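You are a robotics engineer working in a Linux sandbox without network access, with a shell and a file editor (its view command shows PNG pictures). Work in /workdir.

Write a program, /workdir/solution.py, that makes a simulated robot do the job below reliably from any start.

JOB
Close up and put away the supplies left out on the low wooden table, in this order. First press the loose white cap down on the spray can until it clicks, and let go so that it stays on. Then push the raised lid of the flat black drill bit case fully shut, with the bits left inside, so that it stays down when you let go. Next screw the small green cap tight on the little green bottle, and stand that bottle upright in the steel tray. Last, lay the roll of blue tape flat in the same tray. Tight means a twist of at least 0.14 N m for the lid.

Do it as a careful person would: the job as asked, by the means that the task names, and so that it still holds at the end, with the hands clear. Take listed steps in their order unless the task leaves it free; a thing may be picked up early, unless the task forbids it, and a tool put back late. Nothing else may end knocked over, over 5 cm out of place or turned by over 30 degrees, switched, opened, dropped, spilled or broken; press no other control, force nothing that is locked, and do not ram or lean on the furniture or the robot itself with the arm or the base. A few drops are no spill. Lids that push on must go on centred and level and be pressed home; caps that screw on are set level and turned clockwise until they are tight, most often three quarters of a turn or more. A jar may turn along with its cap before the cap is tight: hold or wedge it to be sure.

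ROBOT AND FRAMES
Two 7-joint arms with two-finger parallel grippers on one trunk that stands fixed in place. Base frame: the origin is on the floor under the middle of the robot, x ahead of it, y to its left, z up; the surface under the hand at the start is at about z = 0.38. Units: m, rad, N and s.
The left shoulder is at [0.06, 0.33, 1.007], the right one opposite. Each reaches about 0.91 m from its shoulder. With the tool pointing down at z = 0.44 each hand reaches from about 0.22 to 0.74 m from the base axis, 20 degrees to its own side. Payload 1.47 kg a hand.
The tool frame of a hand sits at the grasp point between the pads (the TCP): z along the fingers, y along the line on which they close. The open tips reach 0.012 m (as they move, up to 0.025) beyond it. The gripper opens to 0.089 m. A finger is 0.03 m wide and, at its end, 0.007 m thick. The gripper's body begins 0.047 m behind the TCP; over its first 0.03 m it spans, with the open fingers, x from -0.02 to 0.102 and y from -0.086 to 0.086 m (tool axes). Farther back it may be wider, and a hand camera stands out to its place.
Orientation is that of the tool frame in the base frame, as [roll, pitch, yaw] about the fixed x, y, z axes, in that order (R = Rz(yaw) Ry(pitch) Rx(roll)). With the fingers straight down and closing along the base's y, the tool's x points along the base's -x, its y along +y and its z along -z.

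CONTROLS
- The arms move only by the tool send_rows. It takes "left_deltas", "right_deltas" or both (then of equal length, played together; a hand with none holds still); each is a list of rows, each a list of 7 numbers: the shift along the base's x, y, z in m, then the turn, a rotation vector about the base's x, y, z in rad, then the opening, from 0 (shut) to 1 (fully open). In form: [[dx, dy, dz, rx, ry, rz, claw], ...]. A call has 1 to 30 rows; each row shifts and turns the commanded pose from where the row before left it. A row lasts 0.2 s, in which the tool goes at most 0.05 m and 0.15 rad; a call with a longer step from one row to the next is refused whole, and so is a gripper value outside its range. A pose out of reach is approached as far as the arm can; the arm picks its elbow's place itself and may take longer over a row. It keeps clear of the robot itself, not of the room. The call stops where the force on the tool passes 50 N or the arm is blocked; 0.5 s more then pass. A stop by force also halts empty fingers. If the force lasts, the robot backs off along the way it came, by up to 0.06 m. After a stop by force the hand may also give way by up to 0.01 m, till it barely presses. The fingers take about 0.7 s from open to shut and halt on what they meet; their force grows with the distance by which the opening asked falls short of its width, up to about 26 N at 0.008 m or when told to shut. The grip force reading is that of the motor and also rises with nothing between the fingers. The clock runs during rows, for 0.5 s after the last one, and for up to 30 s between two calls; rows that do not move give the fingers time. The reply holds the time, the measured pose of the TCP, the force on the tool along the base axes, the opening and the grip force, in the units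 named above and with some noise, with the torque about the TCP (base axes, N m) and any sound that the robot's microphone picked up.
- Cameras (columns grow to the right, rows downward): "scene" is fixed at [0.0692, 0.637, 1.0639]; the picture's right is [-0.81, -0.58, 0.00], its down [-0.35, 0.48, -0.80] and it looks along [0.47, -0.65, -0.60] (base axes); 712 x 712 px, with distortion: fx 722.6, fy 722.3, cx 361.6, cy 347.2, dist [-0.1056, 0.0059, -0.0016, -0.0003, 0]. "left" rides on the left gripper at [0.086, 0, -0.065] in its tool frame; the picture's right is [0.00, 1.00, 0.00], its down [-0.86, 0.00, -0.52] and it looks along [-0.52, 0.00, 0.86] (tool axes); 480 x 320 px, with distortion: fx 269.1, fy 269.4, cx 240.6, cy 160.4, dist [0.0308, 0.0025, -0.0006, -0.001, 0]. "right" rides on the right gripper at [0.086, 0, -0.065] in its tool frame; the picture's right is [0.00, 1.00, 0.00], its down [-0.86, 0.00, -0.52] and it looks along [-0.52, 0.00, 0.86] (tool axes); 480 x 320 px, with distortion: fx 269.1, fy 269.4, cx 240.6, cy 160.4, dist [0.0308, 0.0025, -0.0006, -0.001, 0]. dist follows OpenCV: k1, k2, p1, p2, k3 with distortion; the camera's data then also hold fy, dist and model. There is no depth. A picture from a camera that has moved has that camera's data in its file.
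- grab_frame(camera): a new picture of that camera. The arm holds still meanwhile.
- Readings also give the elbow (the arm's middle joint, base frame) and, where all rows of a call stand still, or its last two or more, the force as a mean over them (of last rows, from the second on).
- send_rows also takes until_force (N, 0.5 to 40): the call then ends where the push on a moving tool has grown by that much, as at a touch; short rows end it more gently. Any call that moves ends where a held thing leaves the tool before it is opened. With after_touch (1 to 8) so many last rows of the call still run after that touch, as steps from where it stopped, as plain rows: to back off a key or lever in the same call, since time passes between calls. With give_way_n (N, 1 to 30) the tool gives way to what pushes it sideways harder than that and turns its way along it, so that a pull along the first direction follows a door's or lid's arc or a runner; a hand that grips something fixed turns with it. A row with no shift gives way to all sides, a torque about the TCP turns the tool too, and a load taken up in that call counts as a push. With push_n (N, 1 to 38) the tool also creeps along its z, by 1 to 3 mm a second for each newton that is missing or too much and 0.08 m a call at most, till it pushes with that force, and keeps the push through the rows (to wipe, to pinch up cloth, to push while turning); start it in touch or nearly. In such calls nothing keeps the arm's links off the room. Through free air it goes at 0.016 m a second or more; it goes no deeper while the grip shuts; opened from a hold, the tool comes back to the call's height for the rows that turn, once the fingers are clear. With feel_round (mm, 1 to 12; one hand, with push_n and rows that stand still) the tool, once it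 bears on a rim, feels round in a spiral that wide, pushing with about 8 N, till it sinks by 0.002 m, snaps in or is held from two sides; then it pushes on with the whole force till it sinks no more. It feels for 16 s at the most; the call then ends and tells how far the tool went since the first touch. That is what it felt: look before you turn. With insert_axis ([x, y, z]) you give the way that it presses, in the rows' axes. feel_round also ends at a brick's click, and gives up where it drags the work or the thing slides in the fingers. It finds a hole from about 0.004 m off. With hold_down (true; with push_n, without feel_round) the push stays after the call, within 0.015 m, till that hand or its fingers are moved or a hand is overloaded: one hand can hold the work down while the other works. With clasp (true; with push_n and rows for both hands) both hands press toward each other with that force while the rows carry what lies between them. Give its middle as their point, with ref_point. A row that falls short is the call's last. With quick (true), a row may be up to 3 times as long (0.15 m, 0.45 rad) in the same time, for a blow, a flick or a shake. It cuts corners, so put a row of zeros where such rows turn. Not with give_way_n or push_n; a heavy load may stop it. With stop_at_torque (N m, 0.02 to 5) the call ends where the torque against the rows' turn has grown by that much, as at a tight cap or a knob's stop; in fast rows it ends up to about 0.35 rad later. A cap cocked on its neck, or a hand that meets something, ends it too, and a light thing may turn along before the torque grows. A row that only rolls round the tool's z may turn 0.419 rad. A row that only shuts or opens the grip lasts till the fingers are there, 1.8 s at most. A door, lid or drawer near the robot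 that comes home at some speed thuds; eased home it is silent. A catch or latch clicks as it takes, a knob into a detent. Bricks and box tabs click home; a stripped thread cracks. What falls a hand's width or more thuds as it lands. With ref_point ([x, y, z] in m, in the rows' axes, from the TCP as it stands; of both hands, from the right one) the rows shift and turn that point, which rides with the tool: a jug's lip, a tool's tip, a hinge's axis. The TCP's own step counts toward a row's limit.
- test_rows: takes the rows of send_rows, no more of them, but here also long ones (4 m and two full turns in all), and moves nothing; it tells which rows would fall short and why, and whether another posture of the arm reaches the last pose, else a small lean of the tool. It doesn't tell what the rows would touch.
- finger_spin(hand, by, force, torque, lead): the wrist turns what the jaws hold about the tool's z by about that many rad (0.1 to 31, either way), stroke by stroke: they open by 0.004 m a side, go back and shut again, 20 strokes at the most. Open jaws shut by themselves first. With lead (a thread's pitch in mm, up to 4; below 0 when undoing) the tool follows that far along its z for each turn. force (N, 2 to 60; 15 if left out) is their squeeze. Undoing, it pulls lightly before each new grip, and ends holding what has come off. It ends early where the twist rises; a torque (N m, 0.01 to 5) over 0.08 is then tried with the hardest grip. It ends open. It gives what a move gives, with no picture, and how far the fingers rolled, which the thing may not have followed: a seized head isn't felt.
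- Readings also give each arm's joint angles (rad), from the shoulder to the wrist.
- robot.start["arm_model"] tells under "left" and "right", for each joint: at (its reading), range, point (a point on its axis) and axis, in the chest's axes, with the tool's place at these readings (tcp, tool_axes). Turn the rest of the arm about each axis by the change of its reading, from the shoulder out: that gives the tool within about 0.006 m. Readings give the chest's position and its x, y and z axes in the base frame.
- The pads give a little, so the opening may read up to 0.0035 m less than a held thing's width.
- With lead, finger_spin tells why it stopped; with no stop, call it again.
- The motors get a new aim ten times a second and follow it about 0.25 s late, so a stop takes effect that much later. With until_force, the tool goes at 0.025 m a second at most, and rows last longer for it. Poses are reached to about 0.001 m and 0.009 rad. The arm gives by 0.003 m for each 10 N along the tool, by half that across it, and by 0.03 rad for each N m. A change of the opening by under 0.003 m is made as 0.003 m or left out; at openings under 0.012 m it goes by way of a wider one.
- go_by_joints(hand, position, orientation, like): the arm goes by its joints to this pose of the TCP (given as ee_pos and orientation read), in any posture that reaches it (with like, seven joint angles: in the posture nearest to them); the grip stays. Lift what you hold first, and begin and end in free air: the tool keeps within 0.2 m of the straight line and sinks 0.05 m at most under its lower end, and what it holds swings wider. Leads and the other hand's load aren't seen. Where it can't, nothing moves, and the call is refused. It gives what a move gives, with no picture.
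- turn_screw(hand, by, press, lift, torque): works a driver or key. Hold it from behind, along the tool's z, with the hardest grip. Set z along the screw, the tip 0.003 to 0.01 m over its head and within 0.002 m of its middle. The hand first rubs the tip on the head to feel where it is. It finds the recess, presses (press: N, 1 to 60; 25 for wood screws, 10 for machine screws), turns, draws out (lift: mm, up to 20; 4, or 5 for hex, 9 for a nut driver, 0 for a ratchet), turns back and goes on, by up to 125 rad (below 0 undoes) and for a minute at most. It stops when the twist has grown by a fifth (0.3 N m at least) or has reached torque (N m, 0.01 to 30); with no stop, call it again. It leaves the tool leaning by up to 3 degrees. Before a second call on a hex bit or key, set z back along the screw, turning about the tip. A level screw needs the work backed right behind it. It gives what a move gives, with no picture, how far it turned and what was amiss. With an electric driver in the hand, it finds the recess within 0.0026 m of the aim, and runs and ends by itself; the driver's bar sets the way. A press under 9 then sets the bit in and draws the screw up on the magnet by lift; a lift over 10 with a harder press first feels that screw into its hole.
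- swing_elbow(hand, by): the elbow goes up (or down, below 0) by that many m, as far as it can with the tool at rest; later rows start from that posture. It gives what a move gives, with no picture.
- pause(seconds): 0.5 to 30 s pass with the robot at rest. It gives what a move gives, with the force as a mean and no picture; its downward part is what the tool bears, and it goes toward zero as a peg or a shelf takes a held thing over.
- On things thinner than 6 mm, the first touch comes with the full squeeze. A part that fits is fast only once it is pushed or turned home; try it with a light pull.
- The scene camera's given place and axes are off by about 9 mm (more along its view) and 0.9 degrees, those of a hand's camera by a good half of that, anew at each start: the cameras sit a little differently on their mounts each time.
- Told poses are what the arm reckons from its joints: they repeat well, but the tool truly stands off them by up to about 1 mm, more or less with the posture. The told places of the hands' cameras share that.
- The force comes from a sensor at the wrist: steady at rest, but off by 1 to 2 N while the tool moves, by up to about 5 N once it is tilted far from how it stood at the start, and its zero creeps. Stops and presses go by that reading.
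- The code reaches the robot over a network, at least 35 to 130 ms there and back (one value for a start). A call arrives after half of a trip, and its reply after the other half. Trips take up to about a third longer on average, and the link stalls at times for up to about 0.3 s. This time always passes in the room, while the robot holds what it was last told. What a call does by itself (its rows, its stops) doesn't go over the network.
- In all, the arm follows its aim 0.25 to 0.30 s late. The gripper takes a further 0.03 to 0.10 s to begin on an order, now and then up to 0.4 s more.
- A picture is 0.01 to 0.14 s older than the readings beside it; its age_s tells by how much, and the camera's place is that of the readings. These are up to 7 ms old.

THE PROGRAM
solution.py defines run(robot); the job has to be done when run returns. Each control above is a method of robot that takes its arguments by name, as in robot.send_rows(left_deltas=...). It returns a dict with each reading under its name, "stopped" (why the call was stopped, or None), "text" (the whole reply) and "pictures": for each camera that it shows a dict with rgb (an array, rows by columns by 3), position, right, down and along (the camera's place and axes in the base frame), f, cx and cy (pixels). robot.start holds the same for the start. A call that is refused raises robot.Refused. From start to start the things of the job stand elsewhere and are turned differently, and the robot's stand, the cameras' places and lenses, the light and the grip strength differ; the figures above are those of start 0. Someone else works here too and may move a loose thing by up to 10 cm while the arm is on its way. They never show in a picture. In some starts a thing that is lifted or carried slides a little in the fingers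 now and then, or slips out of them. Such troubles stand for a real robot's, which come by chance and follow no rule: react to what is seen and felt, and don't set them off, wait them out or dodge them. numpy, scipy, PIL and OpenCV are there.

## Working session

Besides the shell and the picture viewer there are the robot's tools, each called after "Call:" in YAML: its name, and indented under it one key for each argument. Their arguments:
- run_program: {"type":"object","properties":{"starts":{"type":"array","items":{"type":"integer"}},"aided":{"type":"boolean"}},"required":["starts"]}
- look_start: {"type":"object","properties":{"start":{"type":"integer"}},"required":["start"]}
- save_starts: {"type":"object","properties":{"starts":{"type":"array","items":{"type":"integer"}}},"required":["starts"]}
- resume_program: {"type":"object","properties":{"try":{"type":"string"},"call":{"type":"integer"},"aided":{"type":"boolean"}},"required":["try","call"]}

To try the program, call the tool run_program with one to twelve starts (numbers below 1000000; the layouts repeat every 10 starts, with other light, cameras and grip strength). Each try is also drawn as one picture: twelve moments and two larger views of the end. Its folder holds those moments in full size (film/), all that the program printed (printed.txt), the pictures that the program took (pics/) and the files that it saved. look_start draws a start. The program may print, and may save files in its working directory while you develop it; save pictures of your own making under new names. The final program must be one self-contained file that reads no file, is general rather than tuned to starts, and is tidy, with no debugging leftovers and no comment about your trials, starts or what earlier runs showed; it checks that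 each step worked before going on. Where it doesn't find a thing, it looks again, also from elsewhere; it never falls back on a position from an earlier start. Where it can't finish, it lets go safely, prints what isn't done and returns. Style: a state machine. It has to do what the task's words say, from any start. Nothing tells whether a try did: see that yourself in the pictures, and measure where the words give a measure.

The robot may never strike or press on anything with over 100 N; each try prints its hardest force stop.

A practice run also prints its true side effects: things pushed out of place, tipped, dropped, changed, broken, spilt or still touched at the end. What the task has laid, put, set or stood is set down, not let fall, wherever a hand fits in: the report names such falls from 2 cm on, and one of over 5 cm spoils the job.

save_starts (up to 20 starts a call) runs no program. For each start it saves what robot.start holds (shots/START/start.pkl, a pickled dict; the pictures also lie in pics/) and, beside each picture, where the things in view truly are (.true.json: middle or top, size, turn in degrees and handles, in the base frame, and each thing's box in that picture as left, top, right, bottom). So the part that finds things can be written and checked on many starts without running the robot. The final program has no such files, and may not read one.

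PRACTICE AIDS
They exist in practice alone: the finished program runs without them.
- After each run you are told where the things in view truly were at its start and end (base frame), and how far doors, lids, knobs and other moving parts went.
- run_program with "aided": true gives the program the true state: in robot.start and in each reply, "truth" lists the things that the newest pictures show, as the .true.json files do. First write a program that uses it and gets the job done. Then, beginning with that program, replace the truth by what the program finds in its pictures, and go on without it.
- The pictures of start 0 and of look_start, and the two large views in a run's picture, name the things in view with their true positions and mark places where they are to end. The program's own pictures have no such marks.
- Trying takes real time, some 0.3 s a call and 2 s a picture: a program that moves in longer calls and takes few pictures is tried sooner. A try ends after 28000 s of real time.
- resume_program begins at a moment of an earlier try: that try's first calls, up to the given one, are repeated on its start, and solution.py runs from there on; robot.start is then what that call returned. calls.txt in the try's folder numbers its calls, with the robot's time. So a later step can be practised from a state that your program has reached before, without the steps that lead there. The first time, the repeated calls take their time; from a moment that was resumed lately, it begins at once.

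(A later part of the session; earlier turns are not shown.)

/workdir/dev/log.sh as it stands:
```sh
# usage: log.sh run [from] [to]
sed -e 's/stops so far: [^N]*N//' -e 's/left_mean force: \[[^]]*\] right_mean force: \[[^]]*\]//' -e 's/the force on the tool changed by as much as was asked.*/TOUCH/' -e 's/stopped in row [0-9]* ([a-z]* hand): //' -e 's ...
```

Call:
run_program:
  starts: [20,22,23,24,27,28,29]
  aided: true

```text
start 20: the program ran to its end; ended at 250 s after 202 calls; force stops 0; side effects: none; picture: runs/018_start20/film.png
truly, at the start (base frame, m): spray can middle [0.383, -0.396, 0.469], turned 67.0 degrees; drill bit case lid middle [0.545, 0.01, 0.428], turned to 100.0 degrees (shut 0.0, open 120.0); empty oil bottle middle [0.7, 0.169, 0.444], turned -156.0 degrees; bolt dish top [0.311, 0.009, 0.384], turned -5.0 degrees; insulating tape middle [0.409, 0.137, 0.389], turned -175.0 degrees; lid middle [0.28, -0.17, 0.406], turned -90.0 degrees; lid middle [0.57, 0.25, 0.388], turned -90.0 degrees; job sheet middle [0.556, 0.135, 0.381], its own corners [[0.511, 0.214, 0.38], [0.466, 0.119, 0.381], [0.6, 0.057, 0.38], [0.645, 0.152, 0.38]], 100% lying open; drill bit case middle [0.51, 0.01, 0.39], turned -90.0 degrees; parts tray middle [0.311, 0.009, 0.392], turned -5.0 degrees; drill bit middle [0.524, 0.01, 0.387], turned -90.0 degrees; drill bit middle [0.51, 0.015, 0.387], turned -90.0 degrees; drill bit middle [0.496, 0.02, 0.387], turned -90.0 degrees; box bolt middle [0.324, 0.049, 0.39], turned -40.0 degrees
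truly, at the end (base frame, m): spray can middle [0.384, -0.396, 0.469], turned 67.0 degrees; drill bit case lid middle [0.511, 0.008, 0.403], turned to -0.0 degrees (shut 0.0, open 120.0); lid middle [0.384, -0.396, 0.553], turned 4.0 degrees
truly, parts that move: drill bit case lid turns from 0 (shut) to 120 (open) degrees: 100 at the start, -0 to 100 on the way, -0 at the end

start 22: the program ran to its end; ended at 262 s after 202 calls; force stops 0; side effects: none; picture: runs/018_start22/film.png
truly, at the start (base frame, m): spray can middle [0.37, -0.26, 0.469], turned -153.0 degrees; drill bit case lid middle [0.595, 0.06, 0.428], turned to 100.0 degrees (shut 0.0, open 120.0); empty oil bottle middle [0.72, 0.187, 0.444], turned -28.0 degrees; bolt dish top [0.405, 0.012, 0.384], turned -177.0 degrees; insulating tape middle [0.432, 0.17, 0.389], turned 88.0 degrees; lid middle [0.62, 0.3, 0.388], turned -90.0 degrees; job sheet middle [0.606, 0.186, 0.381], its own corners [[0.561, 0.264, 0.38], [0.516, 0.169, 0.381], [0.65, 0.107, 0.38], [0.695, 0.202, 0.38]], 100% lying open; drill bit middle [0.546, 0.07, 0.387], turned -90.0 degrees; drill bit middle [0.56, 0.065, 0.387], turned -90.0 degrees; drill bit middle [0.574, 0.06, 0.387], turned -90.0 degrees; drill bit case middle [0.56, 0.06, 0.39], turned -90.0 degrees; lid middle [0.33, -0.12, 0.406], turned -90.0 degrees; box bolt middle [0.447, -0.027, 0.39], turned 147.0 degrees; box bolt middle [0.397, -0.03, 0.39], turned 148.0 degrees
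truly, at the end (base frame, m): spray can middle [0.37, -0.26, 0.469], turned -153.0 degrees; drill bit case lid middle [0.56, 0.06, 0.403], turned to -0.0 degrees (shut 0.0, open 120.0); empty oil bottle middle [0.449, 0.023, 0.448], turned -64.0 degrees; bolt dish top [0.405, 0.012, 0.384], turned -177.0 degrees; insulating tape middle [0.37, 0.01, 0.393], turned 19.0 degrees; lid middle [0.37, -0.26, 0.553], turned -91.0 degrees; lid middle [0.449, 0.023, 0.508], turned 14.0 degrees
truly, parts that move: drill bit case lid turns from 0 (shut) to 120 (open) degrees: 100 at the start, -0 to 100 on the way, -0 at the end

start 23: the program ran to its end; ended at 281 s after 204 calls; force stops 0; side effects: none; picture: runs/018_start23/film.png
truly, at the start (base frame, m): spray can middle [0.337, -0.251, 0.469], turned 43.0 degrees; drill bit case lid middle [0.545, 0.11, 0.428], turned to 100.0 degrees (shut 0.0, open 120.0); empty oil bottle middle [0.709, 0.258, 0.444], turned 143.0 degrees; bolt dish top [0.417, -0.084, 0.384], turned -74.0 degrees; insulating tape middle [0.43, 0.22, 0.389], turned -90.0 degrees; lid middle [0.57, 0.35, 0.388], turned -90.0 degrees; job sheet middle [0.556, 0.236, 0.381], its own corners [[0.511, 0.314, 0.38], [0.466, 0.219, 0.381], [0.6, 0.157, 0.38], [0.645, 0.252, 0.38]], 100% lying open; drill bit middle [0.496, 0.12, 0.387], turned -90.0 degrees; drill bit middle [0.51, 0.115, 0.387], turned -90.0 degrees; drill bit middle [0.524, 0.11, 0.387], turned -90.0 degrees; drill bit case middle [0.51, 0.11, 0.39], turned -90.0 degrees; box bolt middle [0.459, -0.082, 0.39], turned -109.0 degrees; parts tray middle [0.417, -0.084, 0.392], turned -74.0 degrees; box bolt middle [0.445, -0.034, 0.39], turned -109.0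 degrees; lid middle [0.28, -0.07, 0.406], turned -90.0 degrees
truly, at the end (base frame, m): spray can middle [0.338, -0.251, 0.469], turned 43.0 degrees; drill bit case lid middle [0.512, 0.109, 0.403], turned to -0.0 degrees (shut 0.0, open 120.0); empty oil bottle middle [0.396, -0.045, 0.448], turned 167.0 degrees; bolt dish top [0.417, -0.084, 0.384], turned -74.0 degrees; insulating tape middle [0.427, -0.12, 0.393], turned -49.0 degrees; lid middle [0.338, -0.251, 0.553], turned -89.0 degrees; lid middle [0.396, -0.045, 0.508], turned 55.0 degrees; parts tray middle [0.417, -0.084, 0.392], turned -74.0 degrees; box bolt middle [0.459, -0.082, 0.39], turned -109.0 degrees; box bolt middle [0.445, -0.034, 0.39], turned -109.0 degrees
truly, parts that move: drill bit case lid turns from 0 (shut) to 120 (open) degrees: 100 at the start, -0 to 100 on the way, -0 at the end

start 24: the program ran to its end; ended at 252 s after 207 calls; force stops 0; side effects: none; picture: runs/018_start24/film.png
truly, at the start (base frame, m): spray can middle [0.568, -0.135, 0.469], turned -37.0 degrees; drill bit case lid middle [0.545, 0.06, 0.428], turned to 100.0 degrees (shut 0.0, open 120.0); empty oil bottle middle [0.656, 0.106, 0.444], turned -82.0 degrees; bolt dish top [0.346, 0.022, 0.384], turned -79.0 degrees; insulating tape middle [0.43, 0.17, 0.389], turned -90.0 degrees; lid middle [0.57, 0.3, 0.388], turned -90.0 degrees; job sheet middle [0.556, 0.185, 0.381], its own corners [[0.511, 0.264, 0.38], [0.466, 0.169, 0.381], [0.601, 0.107, 0.38], [0.645, 0.202, 0.38]], 100% lying open; lid middle [0.28, -0.12, 0.406], turned -90.0 degrees; drill bit middle [0.496, 0.07, 0.387], turned -90.0 degrees; box bolt middle [0.388, 0.021, 0.39], turned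 -114.0 degrees
truly, at the end (base frame, m): spray can middle [0.568, -0.135, 0.469], turned -37.0 degrees; drill bit case lid middle [0.511, 0.058, 0.403], turned to -0.0 degrees (shut 0.0, open 120.0); empty oil bottle middle [0.328, 0.065, 0.448], turned -90.0 degrees; insulating tape middle [0.351, -0.012, 0.393], turned -116.0 degrees; lid middle [0.568, -0.135, 0.553], turned -20.0 degrees; lid middle [0.328, 0.065, 0.508], turned 29.0 degrees
truly, parts that move: drill bit case lid turns from 0 (shut) to 120 (open) degrees: 100 at the start, -0 to 100 on the way, -0 at the end

start 27: the program ran to its end; ended at 402 s after 316 calls; force stops 0; side effects: none; picture: runs/018_start27/film.png
truly, at the start (base frame, m): spray can middle [0.46, -0.164, 0.469], turned -158.0 degrees; drill bit case lid middle [0.545, 0.11, 0.428], turned to 100.0 degrees (shut 0.0, open 120.0); empty oil bottle middle [0.726, 0.166, 0.444], turned -2.0 degrees; bolt dish top [0.374, 0.085, 0.384], turned 81.0 degrees; insulating tape middle [0.43, 0.22, 0.389], turned -90.0 degrees; drill bit middle [0.496, 0.12, 0.387], turned -90.0 degrees; job sheet middle [0.556, 0.235, 0.381], its own corners [[0.511, 0.314, 0.38], [0.466, 0.219, 0.381], [0.601, 0.157, 0.38], [0.645, 0.252, 0.38]], 100% lying open; drill bit middle [0.51, 0.115, 0.387], turned -90.0 degrees; box bolt middle [0.335, 0.101, 0.39], turned 46.0 degrees; drill bit case middle [0.51, 0.11, 0.39], turned -90.0 degrees; lid middle [0.57, 0.35, 0.388], turned -90.0 degrees; drill bit middle [0.524, 0.11, 0.387], turned -90.0 degrees; parts tray middle [0.374, 0.085, 0.392], turned 81.0 degrees; box bolt middle [0.327, 0.051, 0.39], turned 46.0 degrees; lid middle [0.28, -0.07, 0.406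], turned -90.0 degrees
truly, at the end (base frame, m): spray can middle [0.459, -0.165, 0.469], turned -158.0 degrees; drill bit case lid middle [0.511, 0.109, 0.403], turned to -0.0 degrees (shut 0.0, open 120.0); empty oil bottle middle [0.376, 0.04, 0.448], turned -10.0 degrees; bolt dish top [0.374, 0.085, 0.384], turned 81.0 degrees; insulating tape middle [0.379, 0.12, 0.393], turned 47.0 degrees; lid middle [0.459, -0.165, 0.553], turned 4.0 degrees; lid middle [0.376, 0.04, 0.508], turned 27.0 degrees
truly, parts that move: drill bit case lid turns from 0 (shut) to 120 (open) degrees: 100 at the start, -0 to 100 on the way, -0 at the end

start 28: the program ran to its end; ended at 210 s after 153 calls; force stops 0; side effects: green bottle is still touched; picture: runs/018_start28/film.png
truly, at the start (base frame, m): spray can middle [0.598, -0.285, 0.469], turned -28.0 degrees; drill bit case lid middle [0.545, -0.19, 0.428], turned to 100.0 degrees (shut 0.0, open 120.0); empty oil bottle middle [0.726, -0.116, 0.444], turned 1.0 degrees; bolt dish top [0.361, -0.234, 0.384], turned 147.0 degrees; insulating tape middle [0.395, -0.079, 0.389], turned -21.0 degrees; lid middle [0.57, 0.05, 0.388], turned -90.0 degrees; job sheet middle [0.556, -0.064, 0.381], its own corners [[0.511, 0.014, 0.38], [0.466, -0.081, 0.381], [0.6, -0.143, 0.38], [0.645, -0.048, 0.38]], 100% lying open; drill bit middle [0.496, -0.18, 0.387], turned -90.0 degrees; drill bit middle [0.51, -0.185, 0.387], turned -90.0 degrees; drill bit middle [0.524, -0.19, 0.387], turned -90.0 degrees; drill bit case middle [0.51, -0.19, 0.39], turned -90.0 degrees; box bolt middle [0.372, -0.291, 0.39], turned 112.0 degrees; lid middle [0.28, -0.37, 0.406], turned -90.0 degrees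; box bolt middle [0.331, -0.263, 0.39], turned 112.0 degrees; parts tray middle [0.361, -0.234, 0.392], turned 147.0 degrees
truly, at the end (base frame, m): spray can middle [0.598, -0.284, 0.469], turned -28.0 degrees; drill bit case lid middle [0.51, -0.189, 0.403], turned to -0.0 degrees (shut 0.0, open 120.0); empty oil bottle middle [0.44, -0.13, 0.444], turned -7.0 degrees; bolt dish top [0.361, -0.234, 0.384], turned 147.0 degrees; insulating tape middle [0.395, -0.079, 0.389], turned -21.0 degrees; lid middle [0.44, -0.13, 0.504], turned 32.0 degrees; drill bit case middle [0.511, -0.189, 0.39], turned -90.0 degrees; parts tray middle [0.361, -0.234, 0.392], turned 147.0 degrees; job sheet middle [0.556, -0.064, 0.381], its own corners [[0.511, 0.014, 0.38], [0.466, -0.081, 0.381], [0.6, -0.143, 0.38], [0.645, -0.048, 0.38]], 100% lying open; box bolt middle [0.331, -0.263, 0.39], turned 112.0 degrees; box bolt middle [0.372, -0.291, 0.39], turned 112.0 degrees; lid middle [0.598, -0.284, 0.553], turned 39.0 degrees
truly, parts that move: drill bit case lid turns from 0 (shut) to 120 (open) degrees: 100 at the start, -0 to 100 on the way, -0 at the end

start 29: the program ran to its end; ended at 256 s after 204 calls; force stops 0; side effects: none; picture: runs/018_start29/film.png
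truly, at the start (base frame, m): spray can middle [0.502, -0.241, 0.469], turned 53.0 degrees; drill bit case lid middle [0.545, 0.01, 0.428], turned to 100.0 degrees (shut 0.0, open 120.0); empty oil bottle middle [0.665, 0.084, 0.444], turned -69.0 degrees; bolt dish top [0.299, -0.017, 0.384], turned -21.0 degrees; insulating tape middle [0.43, 0.12, 0.389], turned -90.0 degrees; lid middle [0.57, 0.25, 0.388], turned -90.0 degrees; job sheet middle [0.556, 0.135, 0.381], its own corners [[0.511, 0.214, 0.38], [0.466, 0.119, 0.381], [0.6, 0.057, 0.38], [0.645, 0.152, 0.38]], 100% lying open; drill bit middle [0.496, 0.02, 0.387], turned -90.0 degrees; drill bit middle [0.51, 0.015, 0.387], turned -90.0 degrees; drill bit middle [0.524, 0.01, 0.387], turned -90.0 degrees; drill bit case middle [0.51, 0.01, 0.39], turned -90.0 degrees; lid middle [0.28, -0.17, 0.406], turned -90.0 degrees; box bolt middle [0.322, 0.018, 0.39], turned -56.0 degrees
truly, at the end (base frame, m): spray can middle [0.502, -0.241, 0.469], turned 54.0 degrees; drill bit case lid middle [0.511, 0.009, 0.403], turned to -0.0 degrees (shut 0.0, open 120.0); empty oil bottle middle [0.257, -0.01, 0.448], turned 60.0 degrees; bolt dish top [0.299, -0.017, 0.384], turned -21.0 degrees; insulating tape middle [0.332, -0.029, 0.393], turned -98.0 degrees; lid middle [0.502, -0.241, 0.553], turned 28.0 degrees; seat lock hook middle [0.35, 0.64, 0.724], slid to -0.0 (shut 0.0, open 0.012); lid middle [0.257, -0.01, 0.508], turned 157.0 degrees
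truly, parts that move: drill bit case lid turns from 0 (shut) to 120 (open) degrees: 100 at the start, -0 to 100 on the way, -0 at the end; seat lock hook slides from 0 (shut) to 12 (open) mm: -0 at the start, -0 to -0 on the way, -0 at the end
```

```bash
cd /workdir; cat > dev/sum.sh <<'E'
for d in /workdir/runs/$1_start*; do echo "== $(basename $d)"; grep -n "setback\|not done\|MOVED\|is done\|unseen\|leant\|FALLEN\|height off" $d/log.txt | cut -c1-220; done
E
sh dev/sum.sh 018
```

```text
== 018_start20
198:the job is done
== 018_start22
197:the job is done
== 018_start23
200:the job is done
== 018_start24
203:the job is done
== 018_start27
104:  setback: the green cap does not sit on the neck
115:    set-down height off 0.02719949847682479
122:    set-down height off 0.0245994984768248
129:    set-down height off 0.02469949847682479
131:  setback: the green cap cannot be set down
138:    set-down height off 0.02939949847682477
146:    set-down height off 0.028699498476824792
154:    set-down height off 0.02789949847682477
156:  setback: the green cap cannot be set down
319:the job is done
== 018_start28
149:  setback: the left arm did not get through: out of reach
153:  setback: the left arm did not get through: out of reach
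157:  setback: the left arm did not get through: out of reach
161:  setback: the left arm did not get through: out of reach
165:  setback: the left arm did not get through: out of reach
166:not done: the bottle does not stand in the tray
167:not done: the tape does not lie in the tray
== 018_start29
201:the job is done
```

```bash
cd /workdir; sh dev/log.sh 018_start27 84 140 | sed -e 's/ q \[[^]]*\]//' | cut -c1-170; sh dev/log.sh 018_start28 143 153; sed -n 148p runs/018_start28/log.txt | cut -c100-
```

```text
84 r 118.7 [0.4488,-0.004,0.4548] yaw 0.23 tilt 0.96 F [0.5,-1.0,0.4] Tz 0.13 o 0.0425
85 fetch green cap
86 try green cap left cost 0.57 [0.57   0.35   0.4085 3.3    0.    ]
87 l 124.4 [0.5713,0.3505,0.6408] yaw -2.98 tilt 0.00 F [-0.3,0.4,-0.3] Tz 0.01 o 0.0888
88 l 126.2 [0.5705,0.3504,0.479] yaw -2.98 tilt 0.00 F [-0.2,0.0,-0.2] Tz 0.0 o 0.0888
89 l 127.9 [0.5701,0.3505,0.4441] yaw -2.98 tilt 0.00 F [-0.2,0.0,-0.1] Tz -0.01 o 0.0521
90 l 130.2 [0.571,0.3505,0.4092] yaw -2.98 tilt 0.00 F [0.4,0.1,0.0] Tz 0.01 o 0.0521
91 l 131.6 [0.5708,0.3501,0.4089] yaw -2.98 tilt 0.00 F [-0.2,0.1,0.1] Tz 0.0 o 0.0271
92 l 132.7 [0.5704,0.3506,0.4338] yaw -2.98 tilt 0.00 F [-0.2,0.0,-0.3] Tz 0.0 o 0.0271
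93 seat green cap
94 in hand green cap change [-0.0011 -0.0016  0.0003] tilt 0
95 try bottle left cost 0.00 [ 0.459  -0.002   0.5265  2.9796  0.    ]
96 l 137.5 [0.4606,-0.0016,0.5767] yaw -2.50 tilt 0.00 F [0.1,0.1,-0.2] Tz 0.0 o 0.0271
97 truth green cap [0.46,-0.001,0.556] tilt 0
98 in hand green cap change [ 0.001   0.0007 -0.0001] tilt 0
99 l 138.7 [0.4626,-0.0022,0.5446] yaw -2.50 tilt 0.00 F [-0.1,-0.1,0.0] Tz 0.0 o 0.0271
100 l 139.6 [0.4618,-0.0021,0.5447] yaw -2.50 tilt 0.00 F [0.2,0.0,-0.2] Tz 0.0 o 0.0271
101 l 141.0 [0.4604,-0.0022,0.537] yaw -2.50 tilt 0.00 F [-0.3,0.0,0.9] Tz 0.0 o 0.0271 TOUCH
102 l 141.9 [0.4603,-0.0021,0.537] yaw -2.50 tilt 0.00 F [-0.1,0.1,0.3] Tz 0.0 o 0.0271 the arm was blocked (arm near the other arm); the commanded pose is now the measur
103 l 143.0 [0.4609,-0.0029,0.5768] yaw -2.50 tilt 0.00 F [-0.2,-0.1,-0.3] Tz -0.01 o 0.0271
104 setback: the green cap does not sit on the neck
105 recover
106 in hand green cap change [ 0.0017  0.0009 -0.    ] tilt 0
107 try place for the green cap left cost 2.02 [ 0.541  -0.0241  0.4088  5.25    0.    ]
108 l 146.3 [0.5801,0.0006,0.5209] yaw -1.45 tilt 0.00 F [0.0,0.0,-0.2] Tz 0.01 o 0.0271
109 l 148.2 [0.5413,-0.0238,0.499] yaw -1.03 tilt 0.00 F [-0.1,0.0,-0.1] Tz 0.0 o 0.0271
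110 l 149.6 [0.5406,-0.024,0.4387] yaw -1.03 tilt 0.00 F [-0.1,0.0,-0.4] Tz 0.01 o 0.0271
111 truth green cap [0.541,-0.023,0.418] tilt 0
112 in hand green cap change [ 0.      0.0016 -0.0001] tilt 0
113 l 150.7 [0.539,-0.0248,0.439] yaw -1.03 tilt 0.00 F [0.2,-0.1,-0.3] Tz 0.0 o 0.0271
114 l 151.7 [0.5385,-0.0248,0.4359] yaw -1.03 tilt 0.00 F [-0.5,-0.1,-0.2] Tz 0.0 o 0.0271 the arm was blocked (arm near the other arm); the commanded pose is now the mea
115 set-down height off 0.02719949847682479
116 l 152.6 [0.5398,-0.0258,0.4398] yaw -1.03 tilt 0.00 F [-0.2,0.0,-0.3] Tz 0.0 o 0.0271
117 in hand green cap change [-0.0006  0.0006  0.0001] tilt 0
118 try place for the green cap left cost 1.92 [ 0.5396 -0.025   0.4087  5.25    0.    ]
119 in hand green cap change [-0.0001 -0.0003  0.0011] tilt 0
120 l 154.0 [0.5404,-0.0244,0.4404] yaw -1.03 tilt 0.00 F [0.0,-0.2,-0.3] Tz -0.01 o 0.0271
121 l 155.2 [0.5381,-0.0253,0.4333] yaw -1.03 tilt 0.00 F [-0.1,0.0,-0.3] Tz 0.0 o 0.0271 the arm was blocked (arm near the other arm); the commanded pose is now the meas
122 set-down height off 0.0245994984768248
123 l 156.1 [0.5397,-0.0249,0.4401] yaw -1.03 tilt 0.01 F [0.1,-0.4,0.1] Tz 0.0 o 0.0271
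124 in hand green cap change [-0.0007  0.0008  0.0004] tilt 0
125 try place for the green cap left cost 1.92 [ 0.5396 -0.025   0.4087  5.25    0.    ]
126 l 157.3 [0.5396,-0.0247,0.4387] yaw -1.03 tilt 0.01 F [-0.2,-0.2,-0.2] Tz 0.0 o 0.0271
127 in hand green cap change [-0.0004 -0.0001 -0.    ] tilt 0
128 l 158.6 [0.5388,-0.025,0.4334] yaw -1.03 tilt 0.01 F [-0.2,0.1,-0.4] Tz 0.0 o 0.0271 the arm was blocked (arm near the other arm); the commanded pose is now the measu
129 set-down height off 0.02469949847682479
130 l 159.5 [0.54,-0.0249,0.4391] yaw -1.03 tilt 0.01 F [0.0,0.1,-0.4] Tz 0.0 o 0.0271
131 setback: the green cap cannot be set down
132 recover
133 in hand green cap change [-0.0005  0.0005  0.0004] tilt 0
134 try place for the green cap left cost 1.92 [ 0.5396 -0.025   0.4087  5.25    0.    ]
135 in hand green cap change [-0.0005  0.0005  0.0004] tilt 0
136 l 160.9 [0.54,-0.0247,0.4388] yaw -1.03 tilt 0.01 F [0.0,0.2,-0.2] Tz 0.0 o 0.0271
137 l 161.9 [0.54,-0.0253,0.4381] yaw -1.03 tilt 0.01 F [0.1,0.0,-0.6] Tz 0.01 o 0.0271 the arm was blocked (arm near the other arm); the commanded pose is now the measur
138 set-down height off 0.02939949847682477
139 l 162.8 [0.5402,-0.0258,0.4395] yaw -1.04 tilt 0.00 F [0.0,-0.2,-0.3] Tz 0.0 o 0.0271
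140 in hand green cap change [-0.0003  0.0002  0.0008] tilt 0
143 l 195.3 [0.4417,-0.1309,0.5241] yaw 2.72 tilt 0.01 F [0.5,0.1,0.1] Tz 0.2 o 0.0273 q [0.6,1.3,0.4,1.3,-0.7,0.6,0.8]
144 l 196.2 [0.4417,-0.131,0.5241] yaw 2.68 tilt 0.01 F [0.7,0.2,0.2] Tz 0.22 o 0.0273 q [0.6,1.4,0.4,1.3,-0.7,0.6,0.8]
145 screwed 4.61 twist 0.23 holder -0.18
146 l 197.3 [0.4416,-0.131,0.5241] yaw 2.67 tilt 0.01 F [1.0,0.2,0.2] Tz -0.01 o 0.0403 q [0.6,1.4,0.4,1.3,-0.7,0.6,0.8]
147 l 198.5 [0.4418,-0.1304,0.5946] yaw 2.67 tilt 0.01 F [1.0,0.5,0.1] Tz -0.01 o 0.0403 q [0.5,1.2,0.4,1.5,-0.7,0.6,0.8]
148 l 200.7 [0.4415,-0.1301,0.6522] yaw 2.67 tilt 0.00 F [1.1,0.3,-0.1] Tz -0.02 o 0.0403 q [0.1,1.4,1.1,1.5,-1.4,1.1,1.1] left hand out of reach,approached as far as the arm can: row 2 (row 2: the arm would meet t
149 setback: the left arm did not get through: out of reach
150 recover
151 l 202.1 [0.4414,-0.1303,0.6524] yaw 2.67 tilt 0.01 F [1.1,0.3,-0.4] Tz -0.01 o 0.0525 q [0.1,1.4,1.1,1.5,-1.4,1.1,1.1]
152 l 203.2 [0.4413,-0.1304,0.6543] yaw 2.67 tilt 0.01 F [0.8,0.4,-0.2] Tz -0.02 o 0.0525 q [0.1,1.4,1.1,1.5,-1.4,1.1,1.1] left hand out of reach,approached as far as the arm can: row 1 (row 1: the arm would meet t
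153 setback: the left arm did not get through: out of reach
1, 1.4, 1.1, 1.5, -1.4, 1.1, 1.1] left hand out of reach, approached as far as the arm can: row 2 (row 2: the arm would meet the other arm; short by 0.012 m and 0.0 rad)
```

```bash
cd /workdir/dev; wc -l parts/*; cat build.sh; cat parts/a_head.py parts/b_truth.py parts/z_dev.py
```

```text
   90 parts/a_head.py
   50 parts/b_truth.py
  389 parts/c_motion.py
  623 parts/d_job.py
    9 parts/z_dev.py
 1161 total
cd /workdir/dev/parts
if [ "$1" = truth ]; then cat a_head.py b_truth.py c_motion.py d_job.py z_dev.py > /workdir/solution.py
elif [ "$1" = final ]; then cat a_head.py b_vision.py c_motion.py d_job.py | grep -v '#DEV' > /workdir/solution.py
else cat a_head.py b_vision.py c_motion.py d_job.py z_dev.py > /workdir/solution.py; fi
python3 -m py_compile /workdir/solution.py
[ "$1" = final ] || sed -i 's/^def run(robot):/def run(robot):\n    import sys; sys.stdout=open("log.txt","w",buffering=1)/' /workdir/solution.py
"""Closes up the supplies on the low table and puts them away, as a state machine.

A hand's pose is [x, y, z, yaw, tilt]: yaw is the heading that points away from the hand's
camera, and tilt swings the fingers from straight down toward that heading. The fingers
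always close along a level line, so a thing that is held stays upright at any yaw.
"""
import enum
import itertools
from dataclasses import dataclass, field

import cv2
import numpy as np
from scipy.spatial.transform import Rotation

TABLE = 0.38
UP = np.array([0.0, 0.0, 1.0])
FULL = 0.0888
SHOULDER = {'left': np.array([0.06, 0.33, 1.007]), 'right': np.array([0.06, -0.33, 1.007])}
OUTWARD = {'left': 1.0, 'right': -1.0}

CAN, WHITE_CAP, CASE = 'spray can', 'white cap', 'drill bit case'
BOTTLE, GREEN_CAP, TAPE, TRAY = 'bottle', 'green cap', 'tape', 'tray'
RADIUS = {CAN: 0.033, WHITE_CAP: 0.033, BOTTLE: 0.022, GREEN_CAP: 0.014, TAPE: 0.031}
HEIGHT = {CAN: 0.179, WHITE_CAP: 0.051, BOTTLE: 0.128, GREEN_CAP: 0.016, TAPE: 0.019}
CAP_SEAT = {CAN: 0.147, BOTTLE: 0.118}
NECK = 0.011
# The height on a thing's axis at which the pads take it, and how far past the TCP that point lies.
GRASP = {WHITE_CAP: (0.038, 0.0), BOTTLE: (0.119, 0.012), GREEN_CAP: (0.0105, 0.018), TAPE: (0.011, 0.014)}
CASE_SIZE = (0.028, 0.06, 0.02)
TRAY_FLOOR, TRAY_RIM = (0.071, 0.046, 0.004), (0.08, 0.055, 0.025)


class Setback(Exception):
    """A step did not work out; the job goes on from a fresh look."""


@dataclass
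class Thing:
    """Where a thing is: the middle of its foot, its turn, and the way its own top points."""
    name: str
    at: np.ndarray
    yaw: float = 0.0
    axis: np.ndarray = field(default_factory=UP.copy)
    lid: float = 0.0
    closed: bool = False


def unit(v):
    return v / (np.linalg.norm(v, axis=-1, keepdims=True) + 1e-12)


def wrap(angle):
    return (angle + np.pi) % (2 * np.pi) - np.pi


def heading(yaw):
    return np.stack([np.cos(yaw), np.sin(yaw), np.zeros_like(yaw)], -1)


def turned(yaw):
    return Rotation.from_euler('z', yaw).as_matrix()


def apart(a, b):
    return np.linalg.norm(np.asarray(a)[..., :2] - np.asarray(b)[..., :2], axis=-1)


def grid(*values):
    return np.array(list(itertools.product(*values)), float)


def pose_of(point, yaw, tilt):
    yaw, tilt, _ = np.broadcast_arrays(yaw, tilt, np.asarray(point)[..., 0])
    return np.concatenate([np.broadcast_to(point, yaw.shape + (3,)), yaw[..., None], tilt[..., None]], -1)


def moved(pose, shift=(0, 0, 0), up=0.0, yaw=0.0, tilt=0.0):
    return pose + pose_of(np.asarray(shift) + up * UP, yaw, tilt)


def tool_axes(pose):
    ahead, tilt = heading(pose[..., 3]), pose[..., 4, None]
    x = -np.cos(tilt) * ahead - np.sin(tilt) * UP
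    z = np.sin(tilt) * ahead - np.cos(tilt) * UP
    return np.stack([x, np.cross(z, x), z], -1)


def tip_length(width):
    """How far the fingertips reach past the TCP at this opening."""
    return np.sqrt(0.055 ** 2 - (width / 2 - 0.0089) ** 2) - 0.030


import pickle
class Sight:
    """truth stand-in"""
    NAMES = {'spray can': CAN, 'empty oil bottle': BOTTLE, 'insulating tape': TAPE, 'parts tray': TRAY, 'drill bit case': CASE}
    def __init__(self, robot, room):
        self.robot, self.room, self.T, self.shots = robot, room, {}, []
        for c, p in robot.start['pictures'].items(): self.shots.append(dict(cam=c, pic=p, truth=robot.start['truth'], tag='start', pose=None if c=='scene' else (np.array(robot.start[c+'_ee_pos']), Rotation.from_euler('xyz', robot.start[c+'_orientation']).as_matrix()), opening=robot.start.get(c+'_opening')))
        self.note(robot.start['truth']); self.first = True
    def note(self, truth):
        seen = {}
        for t in truth:
            n = t['name']
            n = (WHITE_CAP if t['size'][0] > 0.05 else GREEN_CAP) if n == 'lid' else self.NAMES.get(n, n)
            if n in RADIUS and n in self.T and (apart(t['centre'], self.T[n]['centre']) > 0.004 or abs(t['tilt'] - self.T[n]['tilt']) > 1): print('    truth', n, t['centre'], 'tilt', t['tilt'])
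            self.T[n] = seen[n] = t
        return seen
    def look(self, arm):
        r = self.robot.grab_frame(camera=arm.side)
        self.shots.append(dict(cam=arm.side, pic=r['pictures'][arm.side], truth=r['truth'], pose=(arm.pose[:3], arm.axes), opening=float(arm.read('opening')), load=arm.load and arm.load.name, tag=''))
        pickle.dump(self.shots, open('shots.pkl', 'wb'))
        self.latest = self.note(r['truth']); return self.latest
    def find(self, name, views, anywhere=False):
        if not any(name in v for v in views): print('    unseen', name); return False
        self.put(name); return True
    def put(self, name):
        t = self.T[name]; th = Thing(name, np.array([*t['centre'][:2], max(t['foot_top_z'][0], TABLE)]))
        if name == TRAY:
            th.yaw = np.radians(t['yaw']); self.room.bolts = [np.array([-0.04, 0.041, 0]), np.array([0.009, 0.041, 0])]
        if name == CASE:
            th.yaw = np.radians(t['yaw'] + 90); th.lid = np.radians(self.T['drill bit case lid']['now']); th.closed = th.lid < 0.03
        for a, b in ((CAN, WHITE_CAP), (BOTTLE, GREEN_CAP)):
            on = apart(self.T[a]['centre'], self.T[b]['centre']) < 0.012 and abs(self.T[b]['foot_top_z'][0] - self.T[a]['foot_top_z'][0] - CAP_SEAT[a]) < 0.006
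            if name == a: th.closed = on
            if name == b and on: self.room.things.pop(name, None); return
        if t.get('tilt', 0) > 8: print('    FALLEN', name, t); raise SystemExit
        self.room.things[name] = th
    def survey(self, views):
        for n in (CAN, WHITE_CAP, CASE, BOTTLE, GREEN_CAP, TAPE, TRAY): self.put(n)
        if self.first:
            self.first = False
            A = -0.579; self.room.wall = (A, 0.614 + (np.array(self.T['drill bit case lid']['pivot'][:2]) - [0.538, 0.06]) @ heading(A)[:2] - 0.01)
            self.room.footprints = [t.at for t in self.room.things.values()]
    def inspect_load(self, arm, view):
        t = view.get(arm.load.name)
        if t:
            foot = (np.array(t['centre']) - UP * t['size'][2] / 2 - arm.pose[:3]) @ arm.axes
            print('    in hand', arm.load.name, 'change', foot - arm.load.foot, 'tilt', t['tilt'])
            if np.abs(foot - arm.load.foot).max() > 0.0015: arm.load.foot = foot


STD=('time','left_ee','left_ori','left_con','left_tor','left_ope','left_fin','left_joint ','left_elb','right_ee','right_ori','right_con','right_tor','right_ope','right_fin','right_joint ','right_elb','chest','left joints','right joints')
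np.set_printoptions(precision=4, suppress=True, linewidth=200)
def trace(link, control, a):
    l = link.reply; h = a.get('hand') or ('left' if 'left_deltas' in a else 'right')
    extra = [x[:150] for x in l['text'].split('\n') if not x.startswith(STD + ('stops so', 'left_mean', 'right_mean'))]
    R = Rotation.from_euler('xyz', l[h+'_orientation']).as_matrix()
    print('   ', h[0], l['time'], l[h+'_ee_pos'], 'yaw %.2f tilt %.2f' % (np.arctan2(-R[0,1], R[1,1]), np.arccos(-R[2,2])), 'F', l[h+'_contact_force'], 'Tz', l[h+'_torque'][2], 'o', l[h+'_opening'], 'q', np.round(l[h+'_joint angles'], 1).tolist(), *extra)
```

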